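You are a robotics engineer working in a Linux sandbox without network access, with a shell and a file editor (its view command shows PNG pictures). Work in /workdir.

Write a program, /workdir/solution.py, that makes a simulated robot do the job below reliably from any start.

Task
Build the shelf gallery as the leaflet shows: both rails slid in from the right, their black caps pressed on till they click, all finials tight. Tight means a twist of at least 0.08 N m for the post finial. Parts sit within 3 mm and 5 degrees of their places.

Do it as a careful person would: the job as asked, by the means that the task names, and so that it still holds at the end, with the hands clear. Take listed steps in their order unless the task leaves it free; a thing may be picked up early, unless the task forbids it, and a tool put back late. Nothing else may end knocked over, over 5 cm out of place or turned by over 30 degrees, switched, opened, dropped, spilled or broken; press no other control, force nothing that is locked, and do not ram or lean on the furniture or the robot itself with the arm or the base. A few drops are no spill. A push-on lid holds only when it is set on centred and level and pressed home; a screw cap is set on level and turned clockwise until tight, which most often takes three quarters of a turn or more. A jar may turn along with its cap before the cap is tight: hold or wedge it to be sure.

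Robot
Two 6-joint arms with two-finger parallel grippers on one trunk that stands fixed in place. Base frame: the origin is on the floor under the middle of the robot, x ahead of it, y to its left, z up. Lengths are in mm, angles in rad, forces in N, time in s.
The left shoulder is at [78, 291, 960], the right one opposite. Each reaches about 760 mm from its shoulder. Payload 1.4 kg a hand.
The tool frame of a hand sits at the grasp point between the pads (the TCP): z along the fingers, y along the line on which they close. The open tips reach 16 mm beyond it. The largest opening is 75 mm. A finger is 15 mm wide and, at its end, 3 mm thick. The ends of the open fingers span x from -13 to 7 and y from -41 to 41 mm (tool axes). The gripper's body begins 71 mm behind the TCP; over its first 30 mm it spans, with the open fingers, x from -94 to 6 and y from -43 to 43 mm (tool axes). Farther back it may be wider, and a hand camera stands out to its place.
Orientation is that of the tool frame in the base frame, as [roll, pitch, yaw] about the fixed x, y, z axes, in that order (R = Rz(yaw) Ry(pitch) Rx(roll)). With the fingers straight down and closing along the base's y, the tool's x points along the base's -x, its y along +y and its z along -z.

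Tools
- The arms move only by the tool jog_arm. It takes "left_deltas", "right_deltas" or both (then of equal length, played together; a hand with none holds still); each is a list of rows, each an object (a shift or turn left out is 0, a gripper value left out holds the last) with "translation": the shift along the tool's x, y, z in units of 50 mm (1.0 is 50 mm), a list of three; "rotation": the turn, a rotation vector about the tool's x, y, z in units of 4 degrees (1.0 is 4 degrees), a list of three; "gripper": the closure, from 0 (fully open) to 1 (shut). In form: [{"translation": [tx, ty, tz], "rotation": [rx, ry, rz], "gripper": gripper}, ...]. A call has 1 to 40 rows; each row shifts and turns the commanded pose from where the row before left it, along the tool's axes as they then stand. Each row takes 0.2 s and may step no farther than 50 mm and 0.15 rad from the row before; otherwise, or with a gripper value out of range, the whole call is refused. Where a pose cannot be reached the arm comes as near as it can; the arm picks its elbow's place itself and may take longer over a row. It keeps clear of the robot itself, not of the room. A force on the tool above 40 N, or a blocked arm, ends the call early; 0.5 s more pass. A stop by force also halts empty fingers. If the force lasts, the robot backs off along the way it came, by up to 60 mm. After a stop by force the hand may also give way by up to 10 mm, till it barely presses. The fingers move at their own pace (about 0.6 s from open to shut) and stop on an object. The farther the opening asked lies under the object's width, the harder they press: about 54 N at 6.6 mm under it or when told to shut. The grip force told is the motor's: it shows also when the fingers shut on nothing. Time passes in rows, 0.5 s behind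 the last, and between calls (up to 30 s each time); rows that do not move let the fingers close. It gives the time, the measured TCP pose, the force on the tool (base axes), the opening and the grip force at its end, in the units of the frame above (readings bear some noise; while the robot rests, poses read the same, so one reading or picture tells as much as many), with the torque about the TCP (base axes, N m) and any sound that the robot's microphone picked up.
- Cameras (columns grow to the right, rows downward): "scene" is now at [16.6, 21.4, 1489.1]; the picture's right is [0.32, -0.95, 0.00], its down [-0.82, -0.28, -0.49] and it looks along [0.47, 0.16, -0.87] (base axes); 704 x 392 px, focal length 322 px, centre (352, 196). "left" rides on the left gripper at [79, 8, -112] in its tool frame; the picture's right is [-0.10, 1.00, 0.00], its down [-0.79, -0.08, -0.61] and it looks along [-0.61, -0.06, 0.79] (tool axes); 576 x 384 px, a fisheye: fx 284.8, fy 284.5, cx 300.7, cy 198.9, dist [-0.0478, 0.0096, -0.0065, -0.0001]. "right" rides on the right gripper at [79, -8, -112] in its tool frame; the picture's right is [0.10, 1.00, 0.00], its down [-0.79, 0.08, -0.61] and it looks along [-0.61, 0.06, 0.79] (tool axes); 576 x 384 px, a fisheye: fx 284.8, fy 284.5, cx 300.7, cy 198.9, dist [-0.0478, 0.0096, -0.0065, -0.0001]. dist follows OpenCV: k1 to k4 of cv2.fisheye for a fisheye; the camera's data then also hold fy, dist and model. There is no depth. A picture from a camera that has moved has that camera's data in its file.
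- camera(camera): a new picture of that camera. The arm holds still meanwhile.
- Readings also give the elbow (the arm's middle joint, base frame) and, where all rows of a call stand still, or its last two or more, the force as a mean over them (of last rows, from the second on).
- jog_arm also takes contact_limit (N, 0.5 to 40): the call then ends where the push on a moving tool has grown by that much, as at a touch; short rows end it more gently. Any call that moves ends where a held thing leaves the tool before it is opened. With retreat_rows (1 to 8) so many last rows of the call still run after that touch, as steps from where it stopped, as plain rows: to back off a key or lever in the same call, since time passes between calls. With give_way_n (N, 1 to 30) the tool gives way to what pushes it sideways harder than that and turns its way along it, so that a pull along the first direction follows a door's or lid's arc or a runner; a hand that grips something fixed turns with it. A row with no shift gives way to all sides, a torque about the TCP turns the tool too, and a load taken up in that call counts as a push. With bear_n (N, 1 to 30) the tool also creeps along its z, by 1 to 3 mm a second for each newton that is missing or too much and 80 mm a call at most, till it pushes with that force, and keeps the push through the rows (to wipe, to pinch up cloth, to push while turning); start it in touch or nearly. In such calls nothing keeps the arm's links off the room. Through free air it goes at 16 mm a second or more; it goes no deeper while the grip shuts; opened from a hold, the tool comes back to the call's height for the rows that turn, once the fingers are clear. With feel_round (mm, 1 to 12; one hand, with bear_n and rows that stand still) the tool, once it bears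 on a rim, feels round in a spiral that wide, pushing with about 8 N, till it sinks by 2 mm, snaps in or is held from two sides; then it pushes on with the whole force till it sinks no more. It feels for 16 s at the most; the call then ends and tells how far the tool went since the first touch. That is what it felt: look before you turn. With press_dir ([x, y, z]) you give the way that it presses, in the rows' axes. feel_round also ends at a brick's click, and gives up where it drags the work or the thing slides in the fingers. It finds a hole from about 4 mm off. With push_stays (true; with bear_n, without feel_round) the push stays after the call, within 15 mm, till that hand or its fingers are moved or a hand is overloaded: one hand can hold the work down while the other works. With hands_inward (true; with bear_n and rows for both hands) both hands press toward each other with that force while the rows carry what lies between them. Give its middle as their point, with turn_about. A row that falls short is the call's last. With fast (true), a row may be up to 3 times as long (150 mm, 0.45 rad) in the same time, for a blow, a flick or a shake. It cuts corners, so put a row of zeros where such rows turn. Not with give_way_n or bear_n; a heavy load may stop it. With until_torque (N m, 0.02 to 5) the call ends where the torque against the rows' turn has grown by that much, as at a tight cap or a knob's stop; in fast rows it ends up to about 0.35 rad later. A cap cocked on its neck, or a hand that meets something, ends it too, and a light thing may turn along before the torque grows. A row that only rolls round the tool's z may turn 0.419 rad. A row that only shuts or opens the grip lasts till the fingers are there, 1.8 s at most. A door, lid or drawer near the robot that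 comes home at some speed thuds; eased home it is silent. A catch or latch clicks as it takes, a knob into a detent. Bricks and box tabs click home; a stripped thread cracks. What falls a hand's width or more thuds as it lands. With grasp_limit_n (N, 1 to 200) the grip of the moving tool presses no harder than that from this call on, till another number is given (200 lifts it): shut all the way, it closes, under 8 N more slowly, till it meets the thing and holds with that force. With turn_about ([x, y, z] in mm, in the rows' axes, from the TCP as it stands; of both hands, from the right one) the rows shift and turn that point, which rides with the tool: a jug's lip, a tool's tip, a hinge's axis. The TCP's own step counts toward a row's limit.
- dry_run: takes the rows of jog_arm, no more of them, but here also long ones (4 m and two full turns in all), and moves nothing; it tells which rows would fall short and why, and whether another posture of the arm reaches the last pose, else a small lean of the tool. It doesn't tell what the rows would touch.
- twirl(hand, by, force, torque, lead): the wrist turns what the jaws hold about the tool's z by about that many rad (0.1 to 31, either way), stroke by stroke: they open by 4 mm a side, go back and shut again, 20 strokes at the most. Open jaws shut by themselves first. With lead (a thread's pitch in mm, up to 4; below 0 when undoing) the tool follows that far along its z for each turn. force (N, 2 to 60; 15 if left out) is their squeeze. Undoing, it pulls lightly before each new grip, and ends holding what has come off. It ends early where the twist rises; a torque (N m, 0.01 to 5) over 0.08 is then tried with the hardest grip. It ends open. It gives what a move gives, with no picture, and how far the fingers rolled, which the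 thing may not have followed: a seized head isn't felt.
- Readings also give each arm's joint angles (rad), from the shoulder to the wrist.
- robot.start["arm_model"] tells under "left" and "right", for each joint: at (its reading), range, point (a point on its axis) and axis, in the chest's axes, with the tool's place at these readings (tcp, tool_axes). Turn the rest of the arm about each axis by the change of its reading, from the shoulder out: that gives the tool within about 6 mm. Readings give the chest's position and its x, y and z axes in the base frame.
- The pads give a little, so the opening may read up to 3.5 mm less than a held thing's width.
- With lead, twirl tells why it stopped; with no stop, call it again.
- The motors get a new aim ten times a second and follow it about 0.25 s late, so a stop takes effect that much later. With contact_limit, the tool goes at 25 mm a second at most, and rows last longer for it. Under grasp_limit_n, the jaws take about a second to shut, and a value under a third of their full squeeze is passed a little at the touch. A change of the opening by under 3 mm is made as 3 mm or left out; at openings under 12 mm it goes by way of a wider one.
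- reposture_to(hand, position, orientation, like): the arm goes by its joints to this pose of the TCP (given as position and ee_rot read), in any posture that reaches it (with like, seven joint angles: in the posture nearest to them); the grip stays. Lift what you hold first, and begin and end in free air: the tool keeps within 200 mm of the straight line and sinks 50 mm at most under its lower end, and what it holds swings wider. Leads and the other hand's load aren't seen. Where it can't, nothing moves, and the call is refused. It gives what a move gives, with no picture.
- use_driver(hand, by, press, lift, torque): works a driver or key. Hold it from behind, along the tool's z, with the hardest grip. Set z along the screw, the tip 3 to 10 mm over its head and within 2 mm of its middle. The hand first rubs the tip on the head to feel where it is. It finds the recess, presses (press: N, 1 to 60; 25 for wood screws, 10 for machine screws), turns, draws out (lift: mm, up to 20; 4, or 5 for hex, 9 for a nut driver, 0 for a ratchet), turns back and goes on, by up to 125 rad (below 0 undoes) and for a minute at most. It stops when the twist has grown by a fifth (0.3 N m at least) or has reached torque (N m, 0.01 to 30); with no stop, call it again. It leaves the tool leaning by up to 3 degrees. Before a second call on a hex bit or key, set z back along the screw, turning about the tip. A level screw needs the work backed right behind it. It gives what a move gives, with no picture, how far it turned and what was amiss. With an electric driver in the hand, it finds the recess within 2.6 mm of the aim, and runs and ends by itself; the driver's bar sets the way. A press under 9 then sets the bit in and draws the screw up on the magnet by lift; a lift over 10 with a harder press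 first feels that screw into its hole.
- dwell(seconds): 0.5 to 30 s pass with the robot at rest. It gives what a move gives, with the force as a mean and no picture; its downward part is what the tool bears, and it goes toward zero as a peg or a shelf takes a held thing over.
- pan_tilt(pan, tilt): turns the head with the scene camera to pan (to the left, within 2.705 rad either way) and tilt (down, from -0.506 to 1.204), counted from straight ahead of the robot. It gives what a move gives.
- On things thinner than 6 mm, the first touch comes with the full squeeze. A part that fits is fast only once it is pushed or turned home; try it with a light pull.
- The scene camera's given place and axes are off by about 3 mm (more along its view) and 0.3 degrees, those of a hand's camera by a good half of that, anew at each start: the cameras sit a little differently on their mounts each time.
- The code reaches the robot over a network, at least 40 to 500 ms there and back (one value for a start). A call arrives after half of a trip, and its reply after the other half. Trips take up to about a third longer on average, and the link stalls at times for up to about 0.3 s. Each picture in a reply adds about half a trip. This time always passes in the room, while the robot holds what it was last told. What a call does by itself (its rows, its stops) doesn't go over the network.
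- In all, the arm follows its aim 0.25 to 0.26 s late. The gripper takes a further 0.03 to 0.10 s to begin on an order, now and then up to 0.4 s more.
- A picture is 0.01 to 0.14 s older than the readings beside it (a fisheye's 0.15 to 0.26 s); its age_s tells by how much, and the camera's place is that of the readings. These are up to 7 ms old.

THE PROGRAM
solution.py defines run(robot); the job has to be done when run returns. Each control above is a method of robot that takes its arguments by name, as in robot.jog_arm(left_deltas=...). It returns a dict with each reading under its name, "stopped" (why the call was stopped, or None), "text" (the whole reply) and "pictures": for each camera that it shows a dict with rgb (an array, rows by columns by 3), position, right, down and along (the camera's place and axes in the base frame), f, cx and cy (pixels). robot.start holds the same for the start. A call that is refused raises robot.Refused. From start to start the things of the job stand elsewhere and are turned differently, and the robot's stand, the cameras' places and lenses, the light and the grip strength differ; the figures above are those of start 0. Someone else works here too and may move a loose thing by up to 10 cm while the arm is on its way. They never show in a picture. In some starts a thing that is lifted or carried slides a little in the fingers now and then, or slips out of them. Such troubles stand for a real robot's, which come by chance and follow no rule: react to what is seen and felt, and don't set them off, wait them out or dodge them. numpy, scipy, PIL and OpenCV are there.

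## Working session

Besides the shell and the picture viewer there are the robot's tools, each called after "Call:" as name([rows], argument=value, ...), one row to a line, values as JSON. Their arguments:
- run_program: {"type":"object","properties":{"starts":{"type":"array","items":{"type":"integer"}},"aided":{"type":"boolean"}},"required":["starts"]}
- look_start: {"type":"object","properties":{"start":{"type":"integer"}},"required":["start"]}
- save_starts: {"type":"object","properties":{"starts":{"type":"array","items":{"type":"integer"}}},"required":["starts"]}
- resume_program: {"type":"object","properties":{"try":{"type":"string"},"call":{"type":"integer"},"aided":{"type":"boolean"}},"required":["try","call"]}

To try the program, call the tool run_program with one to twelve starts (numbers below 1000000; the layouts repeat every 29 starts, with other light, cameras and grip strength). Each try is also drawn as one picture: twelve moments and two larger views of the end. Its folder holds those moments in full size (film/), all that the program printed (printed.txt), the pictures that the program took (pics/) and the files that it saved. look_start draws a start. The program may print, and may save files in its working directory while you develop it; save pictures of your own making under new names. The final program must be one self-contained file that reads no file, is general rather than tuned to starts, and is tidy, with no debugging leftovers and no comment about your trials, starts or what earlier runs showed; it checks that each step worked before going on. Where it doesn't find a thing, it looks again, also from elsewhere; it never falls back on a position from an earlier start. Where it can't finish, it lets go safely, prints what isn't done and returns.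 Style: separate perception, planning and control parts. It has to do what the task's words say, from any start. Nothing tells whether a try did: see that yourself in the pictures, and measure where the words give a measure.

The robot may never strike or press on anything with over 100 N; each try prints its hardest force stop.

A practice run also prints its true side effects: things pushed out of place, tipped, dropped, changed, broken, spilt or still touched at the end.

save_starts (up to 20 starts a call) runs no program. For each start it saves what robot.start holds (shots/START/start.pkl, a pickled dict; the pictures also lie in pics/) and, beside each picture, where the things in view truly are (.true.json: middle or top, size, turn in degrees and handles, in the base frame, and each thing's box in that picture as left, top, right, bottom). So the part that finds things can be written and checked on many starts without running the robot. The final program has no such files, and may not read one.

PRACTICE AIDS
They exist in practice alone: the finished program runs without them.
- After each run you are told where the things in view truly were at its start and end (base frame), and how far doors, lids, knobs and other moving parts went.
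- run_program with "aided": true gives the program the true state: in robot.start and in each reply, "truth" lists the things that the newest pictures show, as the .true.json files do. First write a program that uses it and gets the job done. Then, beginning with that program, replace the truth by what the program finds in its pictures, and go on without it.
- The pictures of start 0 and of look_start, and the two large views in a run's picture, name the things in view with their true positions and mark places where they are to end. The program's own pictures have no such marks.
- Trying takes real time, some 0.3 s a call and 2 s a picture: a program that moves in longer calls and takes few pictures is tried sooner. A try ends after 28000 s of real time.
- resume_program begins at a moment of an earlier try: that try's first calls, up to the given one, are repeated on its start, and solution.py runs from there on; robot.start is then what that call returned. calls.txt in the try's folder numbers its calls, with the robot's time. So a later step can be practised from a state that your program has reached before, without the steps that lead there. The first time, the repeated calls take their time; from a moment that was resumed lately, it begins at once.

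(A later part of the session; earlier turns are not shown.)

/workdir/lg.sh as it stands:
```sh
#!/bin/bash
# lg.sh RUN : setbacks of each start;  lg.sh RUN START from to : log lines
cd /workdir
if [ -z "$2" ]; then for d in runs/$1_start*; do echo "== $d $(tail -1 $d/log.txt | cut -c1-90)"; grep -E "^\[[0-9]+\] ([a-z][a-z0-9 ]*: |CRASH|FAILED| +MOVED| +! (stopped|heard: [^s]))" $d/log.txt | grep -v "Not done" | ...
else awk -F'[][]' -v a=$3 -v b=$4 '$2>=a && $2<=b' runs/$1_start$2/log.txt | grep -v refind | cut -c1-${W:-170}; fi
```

```bash
cd /workdir && cat src/arm.py src/grasp.py
```

```text
# ----------------------------------------------------------------------------
# Control: one soft arm, moved by rows and corrected from its readings
# ----------------------------------------------------------------------------
class Setback(Exception):
    """A step did not go as planned."""


class Astray(Setback):
    """Something is not where it was believed to be."""


class Push:
    """A true tool pose, with a force (N) that the tool is to exert at a point there, and a torque (N m)."""

    def __init__(self, tool, force=(0, 0, 0), point=None, torque=(0, 0, 0)):
        lever = np.zeros(3) if point is None else (point - tool[:3, 3]) / 1000
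        self.tool, self.wrench = tool, np.concatenate([force, np.cross(lever, force) + torque])

    def times(self, factor):
        return Push(self.tool, factor * self.wrench[:3], torque=factor * self.wrench[3:])


class Arm:
    """`pose` and `q` are as the calibrated model gives them; `read` and `aim` are as the motors count."""

    OPEN = 75.0
    ROW_SHIFT, ROW_TURN, MAX_ROWS, MOST_LAG = 32.0, 0.11, 40, 100.0
    FLEX = vec(0.3, 0.17, 0.14, 0.07, 0.07, 0.1)

    def __init__(self, robot, side):
        self.robot, self.side, self.model = robot, side, ArmModel(side)
        self.aim, self.bias, self.adrift = None, np.zeros(6), False
        self.partner, self.table_tint, self.held, self.snaps = None, None, None, 0
        self.note(robot.start)

    def note(self, reply):
        side, self.reply = self.side, reply
        roll, pitch, yaw = reply[side + "_ee_rot"]
        self.gap = reply[side + "_finger_gap"]
        self.force = vec(*reply.get(side + "_mean force", reply[side + "_wrist_force"]))
        self.locate(pose(rot_z(yaw) @ rot_y(pitch) @ rot_x(roll), reply[side + "_position"]))

    def locate(self, read):
        """The links flex by a share of what the motors give way."""
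        angles, s = self.reply[self.side + "_joint angles"], 1.0 if self.side == "right" else -1.0
        coarse = vec(s * angles[0], angles[1], angles[3], angles[4], s * (angles[5] - math.pi / 2), s * angles[6])
        q = solve_joints(self.side, read)
        q = q if np.abs(q - coarse).max() < 0.02 else coarse
        self.read, self.aim = read, read if self.aim is None else self.aim
        self.q = q + self.FLEX * np.nan_to_num(q - solve_joints(self.side, self.aim))
        self.pose = self.model.tool(self.q)

    def joints_for(self, T):
        q = self.model.joints(T)
        if joint_margin(q) < -0.02:
            raise Setback("a pose lies out of reach")
        return q

    def aim_for(self, q, wrench=np.zeros(6)):
        """The pose to command so that the arm stays at a posture while it exerts a wrench."""
        J = jacobian(self.side, q + self.model.offsets)
        torques = J[:3].T @ wrench[:3] / 1000 + J[3:].T @ wrench[3:]
        low = np.maximum(JOINT_LOW + 0.005, vec(-9, -9, STRETCHED_ELBOW - 0.06, -9, -9, -9))
        aim = q + self.bias + torques * (1 + self.FLEX) / JOINT_STIFFNESS
        return forward(self.side, np.clip(aim, low, JOINT_HIGH - 0.005))

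    def look(self, occluders=()):
        raw = self.robot.camera(camera=self.side)["pictures"][self.side]
        axes = np.column_stack([raw["right"], raw["down"], raw["along"]])
        self.locate(pose(rot_exp(rot_log(axes)), raw["position"]) @ inverse(CAMERA_MOUNT[self.side]))
        view = View(raw, self.model, self.q, self.gap, self.table_tint, occluders)
        if view.picture.table_share > 0.15:
            self.table_tint = view.picture.tint
        return view

    def bodies(self):
        """The hand as (shape, pose) pairs."""
        return [(shape, self.pose @ T) for shape, T in finger_bodies(self.gap) + [(HAND_SHAPE, np.eye(4))]]

    def rows_along(self, path, pace=1.0):
        """Rows that lead the aim along a path of poses, starting and ending gently."""
        lengths = vec(*[max(d / self.ROW_SHIFT, a / self.ROW_TURN) for d, a in map(pose_gap, path, path[1:])]) / pace
        marks = np.concatenate([[0], np.cumsum(lengths)])
        count = math.ceil(marks[-1] + min(marks[-1], 1.5) + 1e-6)
        steps = np.minimum(np.minimum(np.arange(count), np.arange(count)[::-1]) * 0.4 + 0.4, 1)
        poses = [path[0]]
        for mark in np.cumsum(steps) / steps.sum() * marks[-1]:
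            k = min(np.searchsorted(marks, mark, "right") - 1, len(lengths) - 1)
            poses.append(blend(path[k], path[k + 1], (mark - marks[k]) / lengths[k] if lengths[k] > 1e-9 else 1))
        return [row_between(A, B) for A, B in zip(poses, poses[1:])]

    def empty(self):
        return self.gap < 3.0

    def play(self, rows, **options):
        """Plays rows; returns why they were stopped, or None."""
        for k in range(0, len(rows), self.MAX_ROWS):
            stop = self.play_together({self: rows[k:k + self.MAX_ROWS]}, **options)
            if stop:
                return stop
        return None

    def play_together(self, rows, **options):
        """Plays one call's rows for this arm, or for both, and keeps track of their aims."""
        reply = self.robot.jog_arm(**{arm.side + "_deltas": own for arm, own in rows.items()}, **options)
        stop = reply["stopped"] or ("a pose lay out of reach" if "out of reach" in reply["text"] else None)
        for arm in (self, self.partner):
            for row in rows.get(arm, ()):
                if "translation" in row:
                    arm.aim = arm.aim @ twist(np.concatenate([50 * vec(*row["translation"]), np.radians(row["rotation"]) * 4]))
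            arm.snaps += "snap" in str(reply.get("heard"))
            arm.note(reply)
        for arm in (self, self.partner) if stop else ():
            arm.anchor()
        return stop

    def anchor(self, leeway=8.0):
        """Rows only shift the motors' aim, and a stop or a creep changes it untold. This sets it outright:
        to what it is believed to be if the tool is within `leeway` mm of that, else to where the tool is."""
        off, turn = pose_gap(self.aim, self.read)
        if max(off, 250 * turn) > leeway:
            self.aim, self.bias = self.read, np.zeros(6)
        self.adrift = True
        with contextlib.suppress(self.robot.Refused):
            self.note(self.robot.reposture_to(hand=self.side, position=self.aim[:3, 3].tolist(), orientation=roll_pitch_yaw(self.aim),
                                              like=list(self.reply[self.side + "_joint angles"])))
            self.adrift = False

    def may_swing(self, postures):
        """Whether the robot, which keeps clear of itself, will let the arm go through the postures."""
        aims = [self.aim] + [self.aim_for(q) for q in postures[::-(len(postures) // self.MAX_ROWS + 1)][::-1]]
        rows = [row_between(A, B) for A, B in zip(aims, aims[1:])]
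        return "fall short" not in self.robot.dry_run(**{self.side + "_deltas": rows})["text"]

    def jog(self, rows, **options):
        """Plays rows; a stop, or the loss of the part in the hand, is a setback."""
        stop = self.play(rows, **options)
        if self.held is not None and self.empty():
            raise Astray("the %s slipped out of the fingers" % self.held.kind.name)
        if stop:
            raise Setback(stop)

    def glide(self, aims, pace=1.0, gap=None):
        rows = self.rows_along([self.aim] + aims, pace) + [{}]
        if gap is not None:
            rows[0]["gripper"] = 1 - gap / self.OPEN
        self.jog(rows)

    def swing(self, postures, pace=1.0, gap=None):
        """Moves through postures that lie close together, each reached at its own pace."""
        self.bias = np.zeros(6)
        self.glide([self.aim_for(q) for q in postures], pace, gap)

    def move(self, T, pace=0.5, gap=None):
        """Moves in a straight line to a true pose."""
        self.glide([self.aim_for(self.joints_for(T))], pace, gap)

    def draw(self, T):
        """Moves in a straight line in short pulls; returns False where something holds the tool back."""
        start = self.pose
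        for share in np.linspace(0, 1, int(pose_gap(start, T)[0] / 20) + 2)[1:]:
            self.move(blend(start, T, share), 0.2)
            if pose_gap(self.pose, blend(start, T, share))[0] > 14:
                return False
        return True

    def settle(self, T, tolerance=0.8, tries=6, pace=0.4):
        """Moves to a true pose and works off what friction leaves, till within `tolerance` mm of it."""
        q = self.joints_for(T)
        for _ in range(tries):
            self.glide([self.aim_for(q)], pace)
            off, turn = pose_gap(self.pose, T)
            if max(off, 100 * turn) < tolerance:
                break
            self.trim(T, 0.7)
        return off

    def trim(self, T, share=0.3):
        """Lets later moves make up for a share of how far the tool is off T."""
        self.bias = np.clip(self.bias + share * (self.joints_for(T) - self.q), -0.04, 0.04)

    def press_rows(self, pushes, pace, pause=1):
        """Rows that lead through the pushes, with a pause of some rows at each."""
        aims = [self.aim] + [self.aim_for(self.joints_for(push.tool), push.wrench) for push in pushes]
        return [row for pair in zip(aims, aims[1:]) for row in self.rows_along(pair, pace) + [{}] * pause]

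    def press(self, *pushes, pace=0.3, pause=1):
        self.jog(self.press_rows(pushes, pace, pause))

    def press_against(self, push, partners_push):
        """Takes both arms to their pushes at once."""
        rows = {arm: arm.press_rows([own], 0.4) for arm, own in ((self, push), (self.partner, partners_push))}
        count = max(map(len, rows.values()))
        stop = self.play_together({arm: own + [{}] * (count - len(own)) for arm, own in rows.items()})
        if stop:
            raise Setback(stop)

    def bear(self, way, force):
        """Lets the robot creep along `way` till the tool pushes with the force."""
        self.adrift = True
        self.jog([{}] * 12, bear_n=force, press_dir=(self.aim[:3, :3].T @ way).tolist())

    def strongest(self, push):
        """By what factor a push may be raised before the motors count the arm as blocked."""
        aim = self.aim_for(self.joints_for(push.tool), 10 * push.wrench)
        return 10 * self.MOST_LAG / max(pose_gap(aim, self.aim_for(self.joints_for(push.tool)))[0], 1.0)

    def feel(self, push, radius):
        """Keeps up a light push while the tool circles across its direction in a spiral, and back to the middle."""
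        across = tool_axes(push.wrench[:3], vec(1, 2, 3))
        turns = np.linspace(0, 3, 31)
        offsets = [across @ heading(2 * math.pi * t) * radius * min(0.3 + t / 2.5, 1) for t in turns] + [np.zeros(3)]
        aims = [self.aim] + [self.aim_for(self.joints_for(shifted(push.tool, o)), push.wrench) for o in offsets]
        self.jog([row_between(A, B) for A, B in zip(aims, aims[1:])] + [{}])

    def turn(self, pushes, **limit):
        """Goes through the pushes; returns whether that ended early, at a limit of the torque against the turn."""
        aims = [self.aim_for(self.joints_for(push.tool), push.wrench) for push in pushes]
        stop = self.play(self.rows_along([self.aim] + aims) + [{}], **limit)
        if stop and "torque grew" not in stop:
            raise Setback(stop)
        return bool(stop)

    def relax(self):
        """Takes the force off what the tool presses on, and leaves it where it is."""
        if self.adrift:
            self.anchor(0.0)
        self.glide([self.aim_for(self.q)], 0.6)

    def grip(self, force=200.0):
        self.jog([{"gripper": 1.0}], grasp_limit_n=force)

    def open(self, gap):
        self.jog([{"gripper": 1 - gap / self.OPEN}])


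def row_between(A, B):
    step = untwist(inverse(A) @ B)
    return {"translation": (step[:3] / 50).tolist(), "rotation": (step[3:] / math.radians(4)).tolist()}


# ----------------------------------------------------------------------------
# Planning: grasps, and chains of grasps that bring a part to its place
# ----------------------------------------------------------------------------
class Grasps:
    """Tool poses in a part's frame: for each grasp, its copies under the part's symmetry."""

    def __init__(self, entries, spins):
        self.spins = np.radians(spins)
        self.tools = np.array([pose(rot_z(a)) for a in self.spins]) @ np.array([entry[0] for entry in entries])[:, None]
        self.widths, self.costs = (np.array([entry[k] for entry in entries]) for k in (1, 2))


def across(height, pitch, depth, spin=0):
    """The fingers close across the axis at `height`, with that point `depth` beyond the TCP."""
    return pose(tool_down(math.radians(spin), math.radians(pitch)), UP * height) @ pose(p=-UP * depth)


def astride(height, pitch, overlap):
    """Like `across`, with the fingertips reaching `overlap` past the axis where the pitch allows."""
    axis = across(height, pitch, 0)[2, :3]
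    past = unit(UP - axis * axis[2])
    return across(height, pitch, np.clip(((FINGERTIPS @ past).max() - overlap) / max(past[2], 0.05), 6, 16))


def over_post(pitch):
    """Across a finial, with the fingertips just clear of the post under it."""
    T = across(0, pitch, 9.5)
    return shifted(T, UP * (3.5 - apply(T, FINGERTIPS)[:, 2].min()))


def end_to_end(middle, depth, flip):
    return pose(tool_axes(vec(1, 0, 0), UP * flip), vec(-depth, 0, middle))


FINGERTIPS = np.array([(x, y, 16.0) for x in (-4.4, 6.5) for y in (-3, 3)])
ALL_ROUND = range(0, 360, 8)
GRASPS = {
    POST: Grasps([(across(height, pitch, depth, spin), POST_WIDTH, cost) for spin in (0, 90) for pitch in range(-84, 85, 6)
                  for height, depth, cost in ((64, 0, 0.0), (76, 0, 0.3), (66, 8, 0.6), (80, 10, 2.0))], (0, 180)),
    FINIAL: Grasps([(across(8, pitch, depth), FINIAL_WIDTH, cost) for pitch in range(-150, 151, 6)
                    for depth, cost in ((5, 0.0), (9.5, 0.5))] +
                   [(end_to_end(16, 9, flip), 31.8, 2.0) for flip in (1, -1)], ALL_ROUND),
    CAP: Grasps([(astride(height, pitch, 4.3), 15.2, cost) for pitch in range(-174, 181, 6)
                 for height, cost in ((11, 0.0), (14, 0.5))] +
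                [(end_to_end(12, 10, flip), CAP_LENGTH, 2.0) for flip in (1, -1)], ALL_ROUND),
    RAIL: Grasps([(astride(height, side * pitch, overlap), 7.8, cost + extra) for side in (1, -1) for pitch in range(48, 133, 7)
                  for height, cost in ((150, 0.0), (176, 0.7), (120, 1.0)) for overlap, extra in ((10, 0), (4, 1))],
                 ALL_ROUND)}
TURNING = Grasps([(over_post(pitch), FINIAL_WIDTH, 0.0) for pitch in range(-60, 79, 6)], ALL_ROUND)
FINGER_ROOM = 16.0
APPROACH = 35.0
HOP_COST = 4.0


def with_approach(tools):
    """Tool poses (..., 4, 4), those from which the fingers close in on them, and those a little above."""
    back, above = tools.copy(), tools.copy()
    back[..., :3, 3] -= APPROACH * tools[..., :3, 2]
    above[..., 2, 3] += 20
    return [tools, back, above]


def rate_tools(room, stages, gap, reserve=1.0):
    """Cost of taking the tool through stages (each n poses); inf where less than the reserve of room is left."""
    margin = np.min([joint_margin(room.model.rough_joints(tools)) for tools in stages], axis=0)
    cost = np.full(len(margin), np.inf)
    index, clear = np.flatnonzero(margin > 0.025 * reserve), np.inf
    for tools in stages:
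        if len(index):
            clear = np.minimum(clear, room.hand_clearance(tools[index], gap))
            index, clear = index[clear > 3 * reserve], clear[clear > 3 * reserve]
    if len(index):
        axes = stages[0][index, :3, :3]
        cost[index] = (4 * ramp(margin[index], 0.3, 0) ** 2 + 4 * ramp(clear, 12, 3) ** 2 +
                       1.5 * (1 + axes[:, 2, 2]) + 4 * axes[:, 2, 1] ** 2)
    return cost


def rate_grasps(room, grasps, poses, stages=with_approach):
    """Cost of each grasp's copies, for a part that passes through the poses."""
    cost = np.full(grasps.tools.shape[:2], np.inf)
    tools = poses[0] @ grasps.tools
    for width in np.unique(grasps.widths):
        mask = (grasps.widths == width)[:, None] & (tools[..., 2, 2] < -0.1)
        passed = stages(tools[mask]) + [T @ grasps.tools[mask] for T in poses[1:]]
        cost[mask] = rate_tools(room, passed, width + FINGER_ROOM)
    return cost


class Hop:
    """One arm takes a part with the tool at `grasp` in the part's frame, and brings the part to `target`."""

    def __init__(self, side, grasp, width, target, stance, cost):
        self.side, self.grasp, self.width, self.target, self.stance, self.cost = side, grasp, width, target, stance, cost


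def plan_hop(rooms, thing, goal_costs, resting_places):
    """The first hop of the cheapest chain to the goal, or None.

    `goal_costs` holds each arm's costs of the grasps there; `resting_places()` yields (pose, stance) pairs."""
    grasps = GRASPS[thing.kind]
    here = {side: rate_grasps(room, grasps, [thing.pose]) for side, room in rooms.items()}
    nowhere = np.full(grasps.tools.shape[:2], np.inf)
    places = [(thing.pose, thing.stance), (None, None)]
    costs = [[here[side].min(1) for side in rooms], [goal_costs.get(side, nowhere).min(1) for side in rooms]]
    if np.min(np.sum(costs, axis=0) + grasps.costs) > 1.5 * HOP_COST:
        for T, stance in resting_places():
            places.append((T, stance))
            costs.append([rate_grasps(room, grasps, [T]).min(1) for room in rooms.values()])
    costs = np.array(costs) + grasps.costs / 2
    edges = np.array([(one + costs).min((1, 2)) for one in costs]) + HOP_COST
    edges[:, 2:] += [1.5 * (stance.name == "upright" and thing.kind is POST) for _, stance in places[2:]]
    total, following = dijkstra(edges.T, indices=1, return_predecessors=True)
    if not np.isfinite(total[0]):
        return None
    arm, grasp = np.unravel_index((costs[0] + costs[following[0]]).argmin(), costs[0].shape)
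    side = list(rooms)[arm]
    return Hop(side, grasps.tools[grasp, here[side][grasp].argmin()], grasps.widths[grasp], *places[following[0]], total[0])


STAGING_AIMS = [(370, 0), (330, 170), (330, -170), (450, 330), (450, -330)]


def free_spots(things, clutter, area):
    """Points on the table or on the rail rest, and how much even, free ground lies round each."""
    xy = np.stack(np.meshgrid(np.arange(max(area[0][0] + 55, 250), 620, 12.0),
                              np.arange(max(area[0][1] + 90, -480), 480, 12.0)), -1).reshape(-1, 2)
    ground = ground_height([t for t in things if t.kind is RAIL_REST], xy)
    free = np.linalg.norm(xy[:, None] - Room(None, things, clutter).beads[:, :2], axis=-1).min(1, initial=100.0)
    for radius in (90, 75, 60, 45, 30, 15):
        around = xy[:, None] + ring(radius, 0, 16)[:, :2]
        uneven = np.maximum(ground_height(things, around), clutter.height(around)) != ground[:, None]
        free[uneven.any(1)] = np.minimum(free, radius - 15)[uneven.any(1)]
    free[ground_height(things, xy) != ground] = 0
    return np.column_stack([xy, ground]), np.minimum(free, 70)


def resting_places(thing, things, clutter, area):
    """Poses in which a part may be set down near a few handy spots, each with its stance."""
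    others = [t for t in things if t is not thing]
    room, (spots, free) = Room(None, others, clutter), free_spots(others, clutter, area)
    for aim in STAGING_AIMS:
        spot = spots[(np.linalg.norm(spots[:, :2] - aim, axis=1) - 3 * free + 1e4 * (free < 25)).argmin()]
        for stance in thing.kind.stances:
            for turn in np.radians(np.arange(0, 360, 30)) if stance.name == "lying" or thing.kind is POST else [0.0]:
                for local in stance.poses[:2 if thing.kind is POST and stance.name == "lying" else 1]:
                    T = pose(rot_z(turn), spot) @ local
                    if not stance.on_table and room.part_clearance(thing.kind, shifted(T, 12 * UP)[None])[0] > 6:
                        yield T, stance


CATCH_POINTS = {POST: (60, 70, 80), FINIAL: (6.6, 22.6), CAP: (11,)}
CATCH_WIDTH = 34.0


def plan_catch(room, thing):
    """A cost, and a tool pose that just catches hold of a far part with level fingers, however the part is turned."""
    bearing = bearing_of(thing.middle, room.model.side)
    tools = np.array([pose(tool_down(bearing + math.radians(turn), math.radians(lean)), apply(thing.pose, height * UP)) @
                      pose(p=-depth * UP) for turn in range(-60, 61, 5) for lean in range(10, 85, 2)
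                      for height in CATCH_POINTS[thing.kind] for depth in (5, 8, 10.5, 13)])
    beads = placed_beads(thing.pose, BEADS[thing.kind])
    local = (beads[:, :3] - tools[:, None, :3, 3]) @ tools[:, :3, :3]
    missed = np.maximum(np.min([solid.distance(local * vec(1, 0, 1)) for solid in FINGER_SOLIDS], axis=0), 0)
    half = np.where(missed < beads[:, 3], np.sqrt(np.maximum(beads[:, 3] ** 2 - missed ** 2, 0)), -1e3)
    high, low = (local[..., 1] + half).max(1), (local[..., 1] - half).min(1)
    tools[:, :3, 3] += tools[:, :3, 1] * (high + low)[:, None] / 2
    cost = rate_tools(room, with_approach(tools), CATCH_WIDTH + FINGER_ROOM, 0.3) + (high - low) / 8
    cost += 6 * ramp(np.take_along_axis(local[..., 2], half.argmax(1)[:, None], 1)[:, 0], 5, 13) ** 2
    cost[high - low > CATCH_WIDTH + 3] = np.inf
    return cost.min(), tools[cost.argmin()]


def haul_targets(thing, side, things, spots, free):
    """Poses of a part that is drawn to the free spots with the hand leaning as before, and their costs."""
    origin = vec(*thing.middle[:2], ground_height(things, thing.middle[:2]))
    spots, free = spots[free >= 40][::3], free[free >= 40][::3]
    turns = bearing_of(spots, side) - bearing_of(origin, side)
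    targets = np.array([pose(rot_z(turn), spot) @ pose(p=-origin) @ thing.pose for turn, spot in zip(turns, spots)])
    return targets, np.abs(np.linalg.norm((spots - ARM_BASE[side])[:, :2], axis=1) - 450) / 30 - free / 15


def plan_standoff(room, T, gap):
    """A pose straight back from the tool pose T, if possible with the fingers well clear of everything."""
    tools = np.array([shifted(T, -d * T[:3, 2]) for d in np.arange(APPROACH - 10, 101, 10)])
    clear = np.where(joint_margin(room.model.rough_joints(tools)) > 0.03, room.hand_clearance(tools, gap), -1e3)
    return tools[np.minimum(clear, TRAVEL_CLEARANCE).argmax()]


def rate_giving(model, tools, point, force):
    """Cost of how far the soft joints give when the tool exerts a force at a point."""
    costs = []
    for q in model.rough_joints(tools):
        _, origins, axes = arm_chain(model.side, q + model.offsets)
        levers = np.cross(axes, point - origins)
        gives = levers @ force / 1000 / JOINT_STIFFNESS
        costs.append(8 * np.abs(gives).max() + (np.linalg.norm(gives @ levers) / 40) ** 2)
    return np.array(costs)


def rate_pressing(room, grasps, poses, force):
    """Like `rate_grasps`, for a part that is to be pressed on with a force at the first of the poses."""
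    cost = rate_grasps(room, grasps, poses)
    usable = np.isfinite(cost)
    cost[usable] += rate_giving(room.model, poses[0] @ grasps.tools[usable], poses[0][:3, 3], force)
    return cost


def plan_stroke(rooms, seat):
    """The longest easy clockwise stroke round a finial at the pose `seat`: a side, and tool poses in the seat's frame."""
    best = 1.0, None, None
    for side, room in rooms.items():
        for tools, cost in zip(TURNING.tools, rate_grasps(room, TURNING, [seat])):
            for first in np.flatnonzero(np.isfinite(cost)):
                order = (first - np.arange(len(cost))) % len(cost)
                worth = np.cumsum(1 - cost[order] / 4.5)
                if worth.max() > best[0]:
                    best = worth.max(), side, tools[order[:worth.argmax() + 1]]
    return best[1:]


FINGER_END = np.array([(x, y * (3 + 0.165 * up), 16 - up) for up in np.arange(0, 21, 2.0) for y in (-1, 0, 1)
                       for x in np.linspace(-4.4 - 0.78 * up, 6.5, 6)])


def plan_prod(room, points, way, force, endwise):
    """A cost, and tool poses with the shut fingers behind a rail's head at each of the points, to push along `way`.

    Pushing `endwise` is firmer; the fingers' flank is less apt to lose the head."""
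    axes = np.array([tool_down(math.radians(yaw), math.radians(lean)) @ rot_z(math.radians(spin))
                     for yaw in range(0, 360, 12) for lean in range(0, 76, 12) for spin in range(0, 360, 45)])
    axes = axes[axes[:, :, 2] @ way > -0.1]
    ways, centre = way @ axes, FINGERTIPS.mean(0) if endwise else vec(-1.5, 0, 10)
    ahead = ways @ (FINGER_END - centre).T
    touching = ((FINGER_END - centre) ** 2).sum(1) - ahead ** 2 < 7 ** 2
    reach = axes @ centre + np.outer(np.where(touching, ahead, -np.inf).max(1), way)
    stages = [np.array([pose(R, point - r) for R, r in zip(axes, reach)]) for point in points]
    cost = rate_tools(room, stages + with_approach(stages[0])[1:], 0.0) - 2 * np.abs(ways[:, 2 if endwise else 1])
    usable = np.isfinite(cost)
    cost[usable] += 2 * rate_giving(room.model, stages[-1][usable], points[-1], force * way)
    return cost.min(), [tools[cost.argmin()] for tools in stages]
```

```bash
cd /workdir && N=30 ./lg.sh 041
```

```text
== runs/041_start29 [1620] The shelf gallery is built.
[812]    MOVED finial 6.1 [ 2.5  3.1  4.5 -0.8 -0.2 -0.1]
== runs/041_start30 [1573] The shelf gallery is built.
== runs/041_start34 [1976] The shelf gallery is built.
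[154]    MOVED post 24.5 [  3.1   2.6 -22.9  -6.   -2.2  -0.6]
[222]    MOVED post 13.6 [  0.1   5.4 -12.4  -0.1  -0.2   0.1]
[599] cap of the upper rail: no way to push on the rail's head
[613] cap of the upper rail: no way to push on the rail's head
[742]    ! stopped in row 6 (right hand): the arm was blocked; the commanded pose is now the measured one
[747] cap of the upper rail: stopped in row 6 (right hand): the arm was blocked; the commanded pose is now the measured one
[821]    ! stopped in row 6 (right hand): the arm was blocked; the commanded pose is now the measured one
[869]    MOVED finial 6.5 [ 6.6  0.4  0.7 -0.2 -0.4  0.1]
[1812]    MOVED finial 6.5 [ 0.   3.6 -5.8  2.6 -0.   0.2]
== runs/041_start38 [307] DONE lower rail t=590 TRUE [ 0.2 -0.2 -0.2] yaw -90 tilt 90 board [534.0, 55.0]
== runs/041_start40 [1896] The shelf gallery is built.
[431] upper rail: the rail does not slide
[810]    ! stopped in row 11 (right hand): the held thing left the tool; the commanded pose is now the measured one
[812] finial 4: the finial slipped out of the fingers
[1155]    ! stopped in row 7 (right hand): the held thing left the tool; the commanded pose is now the measured one
[1157] finial 3: the finial slipped out of the fingers
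[1676]    MOVED finial 6.3 [-0.1  0.7 -6.2 -1.8 -0.1 -0.2]
== runs/041_start41 [1681] The shelf gallery is built.
[223]    MOVED post 21.8 [  0.1   3.1 -21.6   5.4   0.   -0. ]
[233] post 3: a pose lay out of reach
[1012]    MOVED finial 7.9 [ 0.4 -3.2  7.3 -0.6 -0.1 -0.1]
[1501] finial 1: the finial does not go over its stud
== runs/041_start43 [353] SURVEY {'board': 1, 'post holder': 1, 'rail rest': 1, 'cap rest': 1, 'rail': 2, 'pos
[157]    ! stopped in row 26 (left hand): the held thing left the tool; the commanded pose is now the measured one
[159] post 2: the post slipped out of the fingers
[275] post 1: the post is not where it was
== runs/041_start44 [302] DONE lower rail t=630 TRUE [ 0.6  0.2 -0.2] yaw -90 tilt 90 board [499.0, 213.0]
== runs/041_start46 [1451] The shelf gallery is built.
[532]    MOVED finial 6.2 [-0.6 -3.8  3.6  4.3  0.2  0.4]
== runs/041_start47 [1821] The shelf gallery is built.
[645] cap of the upper rail: the cap did not snap on
[743] finial 1: a pose lies out of reach
[1188]    MOVED finial 19.6 [ -0.2  -0.1 -19.6   0.1  -0.3  -0.1]
[1377]    ! stopped in row 5 (right hand): the held thing left the tool; the commanded pose is now the measured one
[1379] finial 4: the finial slipped out of the fingers
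== runs/041_start48 [1613] The shelf gallery is built.
[225] post 3: the post did not go into its socket
[788]    ! stopped in row 6 (right hand): the held thing left the tool; the commanded pose is now the measured one
[790] finial 2: the finial slipped out of the fingers
== runs/041_start54 [225] DONE post 3 t=398 TRUE [0.4 0.1 0.4] yaw 0 tilt 0 board [556.0, 264.0]
```

```bash
cd /workdir && ./lg.sh 041 34 560 850 | head -120
```

```text
[578]     #140 sight_in_seat l board 0.78/375 [-1.4  0.6  1.2  0.2  0.1  0.2] rail's head 0.83/12 [ 0.2 -0.3  0.3  0.   0.  -0. ] cams
[578]     #141 sight_in_seat l board 0.78/382 [-1.3  0.6  1.2  0.2  0.1  0.2] rail's head 0.00/19 [-0.  0. -0. -0. -0. -0.] cams
[578]     #142 sight_in_seat l board 0.78/382 [-1.4  0.6  1.2  0.2  0.1  0.1] rail's head 0.00/19 [0. 0. 0. 0. 0. 0.] cams
[578]   inspect upper rail -0.3 TRUE [-0.1 -0.5 -0.5] yaw -90 tilt 90 board [557.0, 170.0]
[578] DONE upper rail t=1200 TRUE [-0.1 -0.5 -0.5] yaw -90 tilt 90 board [557.0, 170.0]
[578]   take cap lying [395.4 415.4 746.5] left lean 30 (np.float64(15.2),)
[582]     #143 sight_lying l cap 0.80/27 [-2.3  0.3  0.5  0.   0.   2.3] cams
[586]    grip [-0.5 -0.3  0.4  0.  -0.  -0.3] gap 14.4
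[599]     #144 sight_held l board 0.81/349 [ 1.5  4.1  0.3 -0.2  0.3  0.3] cap 0.93/24 [-0.6  0.  -0.1 -0.3 -2.  -0.1] cams 1.6
[599]     # held err [-0.8  1.4  0.2]
[599] cap of the upper rail: no way to push on the rail's head
[599] SETBACK in <lambda> fit_cap poise
[613]     #145 sight_held l board 0.79/326 [ 0.9  2.4  0.1 -0.3  0.2  0.3] cap 0.95/23 [ 0.1 -0.  -0.2 -0.1 -0.9 -0. ] cams 0.6
[613]     # held err [-0.   1.2  0.1]
[613] cap of the upper rail: no way to push on the rail's head
[613] SETBACK in <lambda> fit_cap poise
[626]   set down cap lying [462.9 -20.  737.6]
[700] SURVEY {'board': 1, 'post holder': 1, 'rail rest': 1, 'cap rest': 1, 'rail': 2, 'post': 5, 'finial': 5, 'cap': 2} board [554.7 164.1] 108.4
[700]   take cap lying [463.1 -17.9 738.3] right lean 6 (np.float64(15.2),)
[704]     #148 sight_lying r cap 0.86/31 [ 0.7 -0.1  0.5 -0.  -0.  -0.3] cams
[709]    grip [-0.6  0.5  0.4 -0.1 -0.2 -0. ] gap 15.0
[721]     #149 sight_held r board 0.79/776 [-1.5  2.2  4.4 -0.3  0.3  0.2] cap 0.89/23 [-1.9  0.1 -2.1 -0.   3.1  0.1] cams 4.1
[721]     # held err [-1.2  0.4 -0.7]
[726]     #150 gauge l board 0.80/242 [ 0.   0.8  2.8 -0.1  0.2 -0. ] cams
[738]    slipped on [-16.7  -0.8   1.    0.6  -1.3   0.3] False backing [-0.9  0.9  2.3 -0.2  0.6 -0.2]
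[741]    pressed 6.0 9.0 [-11.4  -0.1  -1.4] [ 2.5 -0.6 -1.4] [-7.8 -2.1  0.1] [9.8 1.4 0.2]
[742]    ! stopped in row 6 (right hand): the arm was blocked; the commanded pose is now the measured one
[747] cap of the upper rail: stopped in row 6 (right hand): the arm was blocked; the commanded pose is now the measured one
[747] SETBACK in <lambda> fit_cap squeeze
[789] SURVEY {'board': 1, 'post holder': 1, 'rail rest': 1, 'cap rest': 1, 'rail': 2, 'post': 5, 'finial': 5, 'cap': 2} board [554.1 162.7] 108.2
[800]     #153 sight_held r board 0.80/783 [-0.1  2.7  4.1 -0.3  0.2  0.3] cap 0.88/23 [-0.   0.  -0.2 -0.1  0.7 -0.1] cams 2.6
[800]     # held err [-1.2  0.2 -0.7]
[805]     #154 gauge l board 0.81/243 [-0.7  0.4  3.1 -0.2  0.2  0. ] cams
[817]    slipped on [-16.6   1.2   1.6   0.3  -1.3  -0.1] False backing [-2.5  1.4  2.3 -0.4  0.7 -0.7]
[820]    pressed 6.0 9.0 [-10.4   0.2  -0.7] [ 3.6  0.3 -1.3] [-7.3  0.9 -0.6] [ 9.9 -0.3  0.1]
[821]    ! heard: snap
[821]    ! stopped in row 6 (right hand): the arm was blocked; the commanded pose is now the measured one
[829] DONE cap of the upper rail t=1760 TRUE [-26.7   1.5  -4.5] yaw 84 tilt 88 board [557.0, 170.0]
[829]   take finial lying [ 366.4 -235.4  740.3] right lean 35 (np.float64(20.4),)
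[833]     #155 sight_lying r finial 0.73/42 [-3.1  4.5  1.  -0.1  0.  -1.8] cams
[836]    grip [ 0.3 -0.2 -1.2 -0.3  0.1  0.1] gap 20.1
[850]     #156 sight_held r board 0.76/695 [ 0.3 -1.3  2.5  0.1  0.1 -0.1] finial 0.60/36 [-0.4 -0.  -0.3  0.1  0.6  0.2] cams 1.9
[850]     # held err [ 0.  -0.7  0.6]
```

```bash
cd /workdir && cat x/util.py; ls runs/041_start34 | head -30; ls runs/041_start34/pics | wc -l; du -sh runs; df -h . | tail -1
```

```text
import pickle,os,sys,time,traceback,builtins
np.set_printoptions(precision=1,suppress=True,linewidth=200)
KINDS_={k.name:k for k in (BOARD,HOLDER,RAIL_REST,CAP_REST,RAIL,POST,FINIAL,CAP)}
SEATS_={s.name:s for s in POST_SEATS+RAIL_SEATS+CAP_SEATS+FINIAL_SEATS}
_R=[None]
def print(*a,**k):
    with open('log.txt','a') as f: builtins.print('[%d]'%(_R[0].n if _R[0] else 0),*a,file=f,**k)
class Counting:
    def __init__(s,robot): s.r=robot; s.start=robot.start; s.n=0; s.pics=0; s.Refused=robot.Refused; s.t=0; s.truth=[]; s.board=None; _R[0]=s
    def __getattr__(s,k):
        f=getattr(s.r,k)
        def g(**kw):
            s.n+=1; s.pics+=k=='camera'; r=f(**kw); s.t=r.get('time',s.t)
            if k=='camera' and 'truth' in r:
                s.truth=r['truth']; s.board=next((t for t in s.truth if 'board' in t['name']),s.board)
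            for l in r['text'].split('\n'):
                if any(w in l for w in ('click','thud','crack','heard','sound','out of reach','leant','left the')) or (r.get('stopped') and 'stopped' in l and 'torque grew' not in l): print('   !',l[:110])
            return r
        return g
def true_off(seat):
    s=_R[0]
    if not s.board: return ''
    B=pose(rot_z(math.radians(s.board['yaw'])),vec(*s.board['centre'])-12*UP); name={POST:'gallery post',RAIL:'gallery rail',CAP:'rail end cap',FINIAL:'post finial'}[seat.kind]
    m=apply(seat.pose,seat.kind.shape.middle); c=[(apply(inverse(B),t['centre'])-m,t) for t in s.truth if t['name']==name]
    if not c: return 'unseen'
    d,t=min(c,key=lambda e:np.linalg.norm(e[0])); return 'TRUE %s yaw %.0f tilt %s board %s'%(d,wrap(t['yaw']-s.board['yaw'],180),t.get('tilt'),s.board['centre'][:2])
def save_state(b,name):
    idx={t:k for k,t in enumerate(b.things)}
    th=[(t.kind.name,t.local,t.stance and t.stance.name,None if t.parent is None else (idx[t.parent] if t.parent in idx else t.parent.side),t.seat and t.seat.name) for t in b.things]
    pickle.dump(dict(things=th,area=b.area,cl=b.clutter.__dict__,n=b.robot.n,fast=[s.name for s in b.fast],tours=b.tours,arms={s:dict(x=a.model.x,mount=a.model.mount,aim=a.aim,bias=a.bias,tint=a.table_tint) for s,a in b.arms.items()}),open(name,'wb'))
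def load_state(b,name):
    d=pickle.load(open(name,'rb')); K=KINDS_
    b.things=[Thing(K[n],T,next((s for s in K[n].stances if s.name==st),None)) for n,T,st,_,_ in d['things']]
    for t,(_,_,_,p,seat) in zip(b.things,d['things']):
        t.seat=SEATS_.get(seat)
        if p is not None: t.parent=b.things[p] if isinstance(p,int) else b.arms[p]
        if isinstance(p,str): b.arms[p].held=t
    b.board=b.things[0]; b.area=d['area']; b.clutter=Clutter.__new__(Clutter); b.clutter.__dict__.update(d['cl'])
    b.fast={SEATS_[n] for n in d['fast']}; b.tours=d['tours']
    if hasattr(b,'robot'): b.robot.n=d.get('n',0)
    for s,a in b.arms.items():
        e=d['arms'][s]; a.model.set(e['x']); a.model.mount=e['mount']; a.model.calibrated=True; a.aim=e['aim']; a.bias=e['bias']; a.note(a.reply); a.table_tint=e['tint']
def d6(A,B):
    x=untwist(inverse(A)@B); return np.concatenate([x[:3],np.degrees(x[3:])])
def crop_(v,from_base,p,bodies,half=55,size=400,occ=()):
    c=apply(from_base,p); uv=v.lens.project(c); s=size/(2*half*285/np.linalg.norm(c))
    A=np.array([[-s,0,size/2+s*uv[0]],[0,-s,size/2+s*uv[1]]])
    im=cv2.warpAffine(np.clip(v.picture.rgb*1.2,0,255).astype('u1'),A,(size,size),flags=cv2.INTER_CUBIC)
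    for k,(sh,T) in enumerate(bodies):
        if np.linalg.norm(apply(T,sh.middle)-p)>sh.radius+half*1.5: continue
        m=EdgeMatches(v.picture,sh,from_base@T,[(a,from_base@t) for j,(a,t) in enumerate(list(bodies)+list(occ)) if j!=k],2.5,2.5)
        for q,w in zip(m.uv,m.pull(np.zeros(len(m.uv)),1.0)[1]): cv2.circle(im,tuple(np.round((A@[*q,1])*16).astype(int).tolist()),16,(0,255,255) if w>0.3 else (255,0,0),-1,cv2.LINE_AA,4)
    return im
_n=[0]
def savecrops(ims,name):
    from PIL import Image
    _n[0]+=1; Image.fromarray(np.hstack(ims)).save(f'my_{_n[0]:03d}_{name}.jpg',quality=88); return _n[0]
def instrument(robot):
    init=Survey.__init__; look=Arm.look
    def look2(s,*a,**k):
        v=look(s,*a,**k); v.index=robot.pics; return v
    Arm.look=look2
    def init2(s,views,freedoms,things,*a,**k):
        init(s,views,freedoms,things,*a,**k); who=sys._getframe(1).f_code.co_name
        if who in('try_place','survey_from') or not views: return
        report(s,who,a,k)
    def report(s,who,a=(),k={}):
        views,freedoms=s.views,s.freedoms
        f=freedoms[-1]; p=freedoms[0].pivot[:3,3] if len(freedoms)>1 else f.thing.middle
        n=savecrops([crop_(v,s._from_base(j,s.fit.x),p,[(t.shape,s.pose_of(t)) for t in s.believed],occ=v.occluders) for j,v in enumerate(views)],who+'_'+f.thing.kind.name.replace(' ','_').replace("'",''))
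        x=s.fit.x.reshape(-1,6)*[1,1,1,57.3,57.3,57.3]
        print(f'    #{n} {who}',views[0].model.side[0],' '.join('%s %.2f/%d %s'%(g.thing.kind.name,*s.support(g.thing),x[j]) for j,g in enumerate(freedoms)),'cams',*[np.round(np.linalg.norm(r[:3]),1) for r in x[len(freedoms):]])
        T=list(s.believed)
        pickle.dump(dict(views=[(v.index,v.model.side,v.q,v.gap,v.picture.tint,[T_ for _,T_ in v.occluders],v.model.x,v.model.mount) for v in views],things=[(t.kind.name,s.believed[t],T.index(t.parent) if t.parent in s.believed else None) for t in T],freedoms=[(T.index(g.thing),g.spread,g.pivot) for g in freedoms],args=(a,k)),open(f'sv_{n:03d}.pkl','wb'))
    Survey.__init__=init2
    global search
    search0=search
    def search(views,things,part,*a):
        s=search0(views,things,part,*a); report(s,sys._getframe(1).f_code.co_name); d=d6(part.pose,s.pose_of(part)); e=np.linalg.norm(apply(s.pose_of(part),part.shape.middle)-part.middle)
        if e>6: print('   MOVED',part.kind.name,'%.1f'%e,d)
        if part.parent is not None and part.parent is not things[0] and robot.board:
            B=pose(rot_z(math.radians(robot.board['yaw'])),vec(*robot.board['centre'])-12*UP); m=apply(inverse(s.pose_of(things[0]))@s.pose_of(part),part.shape.middle)
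            c=[m-apply(inverse(B),t['centre']) for t in robot.truth if part.kind.name in t['name']]
            if c: print('    # held err',min(c,key=np.linalg.norm))
        return s
    swing=Arm.swing
    def swing2(s,P,*a,**k):
        q0=s.q; swing(s,P,*a,**k); e=np.degrees(s.q-P[-1])
        if np.abs(e).max()>2.5: print('  OFF',s.side,e,'goal',np.degrees(P[-1]),s.force)
        if np.abs(e).max()>12: print(s.reply["text"][-400:])
    Arm.swing=swing2
    insp=Bench.inspect
    def insp2(s,arm,part):
        seat=part.seat
        try: out=insp(s,arm,part); print('  inspect %s %.1f'%(seat.name,out),true_off(seat)); return out
        except Astray: print('  inspect',seat.name,'NONE',true_off(seat)); raise
    Bench.inspect=insp2
    surv=Bench.survey
    def surv2(s):
        surv(s); print('SURVEY',{k.name:sum(t.kind is k for t in s.things) for k in KINDS_.values()},'board',s.board.pose[:2,3],'%.1f'%math.degrees(math.atan2(s.board.pose[1,0],s.board.pose[0,0])))
        if not s.fast: save_state(s,'ck_%d.pkl'%robot.n)
    Bench.survey=surv2
    take=Handler.take
    def take2(s,t,arm,grasp,*a):
        print('  take',t.kind.name,t.stance and t.stance.name,t.middle,arm.side,'lean %.0f'%math.degrees(math.acos(-(t.pose@grasp)[2,2])),a); take(s,t,arm,grasp,*a)
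    sd=Handler.set_down
    def sd2(s,arm,*a):
        t=arm.held; sd(s,arm,*a); print('  set down',t.kind.name,t.stance.name,t.middle)
    Handler.set_down=sd2
    Handler.take=take2
    fin=Job.finish
    def fin2(s,seat):
        if seat in _skip: _skip.discard(seat); return True
        ok=fin(s,seat); print('DONE' if ok else 'FAILED',seat.name,'t=%.0f'%robot.t,true_off(seat)); save_state(s,'ck_%d.pkl'%robot.n); return ok
    Job.finish=fin2
    if 'EXTRA' in globals(): EXTRA(robot)
    rec=Job.recover
    def rec2(s,trouble,tried):
        tb=traceback.extract_tb(trouble.__traceback__); print('SETBACK in',' '.join(f.name for f in tb[1:])); rec(s,trouble,tried)
    Job.recover=rec2
_skip=set(); _run=run
def run(robot):
    robot=Counting(robot); instrument(robot)
    if robot.start.get('time',0)>1:
        init=Job.__init__; surv=Job.survey
        def init2(s,r): init(s,r); load_state(s,RESUME); _skip.update(s.fast)
        def surv2(s): Job.survey=surv
        Job.__init__=init2; Job.survey=surv2
        gather=Job.gather; Job.gather=lambda s: None if s.fast else gather(s)
    try: _run(robot)
    except Exception: print('CRASH',traceback.format_exc())
    builtins.print(open('log.txt').read().split('\n')[-2][:200])
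calls.txt
ck_1125.pkl
ck_131.pkl
ck_1373.pkl
ck_1590.pkl
ck_167.pkl
ck_1782.pkl
ck_1957.pkl
ck_201.pkl
ck_235.pkl
ck_266.pkl
ck_299.pkl
ck_36.pkl
ck_398.pkl
ck_480.pkl
ck_578.pkl
ck_829.pkl
film
film.png
log.txt
my_001_head_evidence_rails_head.jpg
my_002_head_evidence_rails_head.jpg
my_003_head_evidence_rails_head.jpg
my_004_head_evidence_rails_head.jpg
my_005_sight_lying_finial.jpg
my_006_refind_board_board.jpg
my_007_refind_board_board.jpg
my_008_head_evidence_rails_head.jpg
my_009_head_evidence_rails_head.jpg
my_010_head_evidence_rails_head.jpg
368
3.0G	runs
/dev/vda        252G  4.6G   77G   6% /
```

```bash
cd /workdir && grep -n -E "^(739|740|741|742|743|820|821|822)\b" runs/041_start34/calls.txt | cut -c1-300; head -3 runs/041_start34/calls.txt | cut -c1-200; for s in 29 30 40 41 46 47 48; do echo == $s; grep -E "pressed|borne|snap|slipped on" runs/041_start$s/log.txt | cut -c1-150; done
```

```text
739:739 1568.2 s jog_arm
740:740 1570.0 s jog_arm
741:741 1572.4 s jog_arm
742:742 1575.1 s jog_arm
743:743 1576.3 s reposture_to
820:820 1742.7 s jog_arm
821:821 1745.5 s jog_arm
822:822 1746.8 s reposture_to
1 2.5 s jog_arm
2 4.8 s jog_arm
3 5.1 s camera
== 29
[446]    slipped on [-12.5   1.4  -5.9   0.3  -0.1  -0.6] False backing [-4.5 -2.1  1.8  0.  -1.1 -0.1]
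[449]    pressed 6.0 9.0 [-6.8 -0.5  0.2] [0.5 0.2 3.5] [-6.6  0.4  0.4] [10.7 -0.9  0.9]
[450]    ! heard: snap
[450]    pressed 11.0 14.0 [-9.5 -0.5  0.1] [2.8 1.6 3.6] [-12.4  -0.2   1.3] [16.6 -1.3  1.7]
[589]    slipped on [-13.    1.4  -8.3   0.6  -0.4   0. ] False backing [-4.6  1.1  2.8 -0.8 -0.7 -0.8]
[592]    pressed 6.0 9.0 [-8.3 -2.  -0.8] [-0.7  0.3  3.3] [-5.  -3.4  0. ] [8.6 0.2 1.2]
[593]    ! heard: snap
[593]    pressed 11.0 14.0 [-11.3  -1.8  -0.3] [1.7 1.7 2.9] [-11.3  -2.9   0.6] [16.3 -0.1  1.4]
== 30
[443]    slipped on [-9.6  0.4 -7.1  0.3 -0.6 -0.4] False backing [ 0.2  1.1 -0.4 -0.   0.   0. ]
[446]    pressed 6.0 9.0 [-3.8  0.7 -0.5] [3.2 1.3 2.6] [-6.4 -1.1  1. ] [ 9.6 -0.4  0.2]
[447]    pressed 11.0 14.0 [-7.1  1.8  0.3] [6.4 4.  2. ] [-12.1  -1.1  -0.3] [15.8 -1.3  0.9]
[448]    ! heard: snap
[448]    pressed 14.0 17.0 [-7.6  2.5  0.4] [ 8.3  3.3 -0.1] [-16.6   0.4  -0.2] [18.7 -0.8  0.2]
[591]    slipped on [-4.7  0.1 -3.9 -0.1 -0.1  0.1] True backing [ 3.7  3.2  1.8 -0.1  0.4 -0.6]
[592]    pressed 6.0 9.0 [-5.7  0.8  0. ] [-1.   1.5  9.7] [-7.4 -1.3 -0.5] [ 8.9 -0.1  0.8]
[593]    ! heard: snap
[593]    pressed 11.0 14.0 [-6.8  1.2  0.3] [ 2.3  2.3 10.5] [-14.1  -0.8   1.2] [13.1 -3.4  0.7]
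== 40
[335]    slipped on [-3.2  0.4 -2.9 -0.4 -0.1  0.2] True backing [ 1.5  0.3 -0.8  0.3 -0.3  0.2]
[336]    pressed 6.0 9.0 [-5.8  0.5  0.2] [4.1 1.9 8. ] [-6.5 -0.7 -0.7] [10.5 -0.5  1.7]
[337]    pressed 11.0 14.0 [-8.5  0.7  0.3] [8.2 3.1 7.8] [-13.1   0.1  -0.1] [15.3 -2.1  1.7]
[338]    ! heard: snap
[338]    pressed 14.0 17.0 [-9.2  0.5  0.3] [10.3  3.4  7.7] [-15.6   0.1  -1.1] [19.2  0.6  0.5]
[587]    slipped on [-12.5   0.3 -10.8   0.7   0.2  -1.1] False backing [-2.2  2.2  1.9 -0.5 -0.5  0.4]
[590]    pressed 6.0 9.0 [-8.2  0.1 -0.1] [ 1.7 -1.7  2.5] [-7.8 -1.1  0.5] [ 9.9 -0.9  0.8]
[591]    ! heard: snap
[591]    pressed 11.0 14.0 [-9.6  0.9  0.1] [ 5.1 -1.   2.6] [-14.3   0.1   1.3] [17.6  0.   1.3]
== 41
[466]    slipped on [-10.2  -0.3  -5.8  -0.1   0.   -0.4] False backing [ 2.2 -1.1  0.1  0.2  0.6 -0.1]
[469]    pressed 6.0 9.0 [-2.8  0.3 -1.1] [-0.3 -0.4  2.6] [-7.4 -1.4 -0.1] [ 9.  -1.1  1.1]
[470]    pressed 11.0 14.0 [-4.4  1.3 -1.3] [0.4 0.5 2.3] [-12.4  -0.2   0.1] [16.1  0.3  0.5]
[471]    ! heard: snap
[471]    pressed 14.0 17.0 [-4.8  1.8 -0.6] [1.3 0.9 2. ] [-16.1   0.1   0.5] [18.6  0.6  0.2]
[613]    slipped on [-9.7 -1.1 -8.3  1.1 -0.3  0.1] False backing [-4.3  2.   1.9 -0.5 -0.6 -0.7]
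[616]    pressed 6.0 9.0 [-4.5  1.5 -0.2] [-1.6 -1.8  2.8] [-8.3 -0.  -0.5] [10.  -0.9  0.6]
[617]    pressed 11.0 14.0 [-5.9  2.4 -0.4] [-0.1 -0.8  2.3] [-13.9   0.    0.2] [16.3 -0.5  0.8]
[618]    ! heard: snap
[618]    pressed 14.0 17.0 [-6.4  3.4 -0.1] [ 0.3 -0.2  2.2] [-15.2  -0.7   0.9] [18.8 -0.8  1.7]
== 46
[370]    slipped on [-14.1   2.6   0.7   0.5  -1.3  -0.2] False backing [-5.7  3.1  1.5 -0.8 -0.3 -0.6]
[373]    pressed 6.0 9.0 [-3.6 -2.3  0.5] [-1.7  2.7  4.6] [-7.1  0.3 -0.3] [7.8 0.3 0.5]
[374]    pressed 11.0 14.0 [-7.1 -1.2  1.3] [0.4 3.7 3.5] [-11.5  -0.4  -0.1] [14.7  0.7  0.3]
[375]    ! heard: snap
[375]    pressed 14.0 17.0 [-8.6 -1.5  1.3] [0.8 4.8 3.9] [-14.5  -0.    0.2] [17.4 -0.4  1.5]
[510]    slipped on [-15.8   2.2   6.9  -0.3  -1.2  -0.9] False backing [ 4.1  1.5  2.6 -0.   0.3 -0.6]
[513]    pressed 6.0 9.0 [-6.1 -0.4  0.3] [-4.3 -1.5  5.9] [-7.7 -0.2  0.4] [ 8.  -0.9  1.2]
[514]    pressed 11.0 14.0 [-9.5 -0.6  0.5] [-2.8 -0.3  5.2] [-11.9  -1.6   0.6] [12.6  0.5  0.6]
[515]    ! heard: snap
[515]    pressed 13.5 17.0 [-10.3  -0.6   1.2] [-1.6 -0.7  4.8] [-15.9  -1.1   0.8] [15.6  0.8  0.1]
== 47
[460]    slipped on [ 3.5 -0.8 -7.2  0.3  0.3 -0.3] True backing [-0.9 -0.7 -2.3  0.4 -0.1 -0.1]
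[461]    pressed 6.0 9.0 [-5.6 -1.7 -0.2] [ 6.1 -1.2  3.1] [-6.6 -0.9 -1.2] [ 9.5  1.2 -1.1]
[462]    pressed 11.0 14.0 [-8.1 -2.8  0.4] [ 9.  -2.4  4.1] [-12.4  -0.1  -1.2] [15.8  0.8  0.4]
[463]    ! heard: snap
[463]    pressed 14.0 17.0 [-8.7 -5.  -0.4] [10.4 -2.6  4.2] [-16.2  -1.    0.2] [20.1  0.5 -0.8]
[634]    slipped on [  5.7  -1.3 -16.2   0.4  -0.3   1.4] False backing [-0.4 -1.6  0.2  0.  -1.1 -0.9]
[637]    pressed 6.0 9.0 [-10.3  -2.2   3.1] [1.6 1.8 4.9] [-8.2 -0.6  1.9] [11.   0.3  1.6]
[638]    pressed 11.0 14.0 [8.7 0.7 4.9] [-83.2  19.5  12.3] [-7.8  0.2  0. ] [ 0.4 -0.6  0.1]
[645] cap of the upper rail: the cap did not snap on
[678]    slipped on [ 3.7  0.1 -6.1  0.1 -0.2  0.2] True backing [-6.7 -2.7  0.9  0.4 -1.4 -0.7]
[679]    pressed 6.0 9.0 [-9.2 -2.4 -1.2] [-1.   1.7  6.2] [-8.4  1.3  0.1] [10.4 -0.2  0. ]
[680]    pressed 11.0 14.0 [-11.2  -3.3  -1.4] [2.8 0.8 6.3] [-13.9   0.2   0.2] [14.9 -0.2  0.3]
[681]    ! heard: snap
[681]    pressed 14.0 16.7 [-11.6  -4.2  -0.7] [4.4 1.1 6.6] [-15.5  -0.4  -0.9] [17.4  1.1  0.3]
== 48
[458]    slipped on [-5.1  1.4 -3.3  0.2 -0.   0.1] True backing [-2.   0.9  0.1 -0.3 -1.1  0.8]
[459]    pressed 6.0 9.0 [-5.9 -1.  -0.1] [ 0.8 -0.5  2.4] [-7.3 -0.3 -1.2] [10.  -0.   0.8]
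[460]    pressed 11.0 14.0 [-7.1 -0.2 -0.4] [2.  0.4 3.2] [-13.    0.5  -1. ] [14.7  0.2  0.9]
[461]    ! heard: snap
[461]    pressed 14.0 17.0 [-7.3  0.5 -0.4] [2.2 0.1 5. ] [-15.9  -0.1   0.3] [17.   0.2  1.8]
[605]    slipped on [-13.1  -2.7 -12.4   1.3  -0.5  -0.7] False backing [-1.4 -0.2 -2.5  0.1  0.4  0.1]
[608]    pressed 6.0 9.0 [-7.9  0.3 -4.6] [0.4 1.1 3. ] [-11.   -0.5  -0.7] [9.8 0.6 0.5]
[609]    ! heard: snap
[609]    pressed 11.0 14.0 [-8.7  1.1 -4.5] [2.  2.8 3.6] [-15.4   0.8   0.7] [15.  -0.4 -0.1]
```

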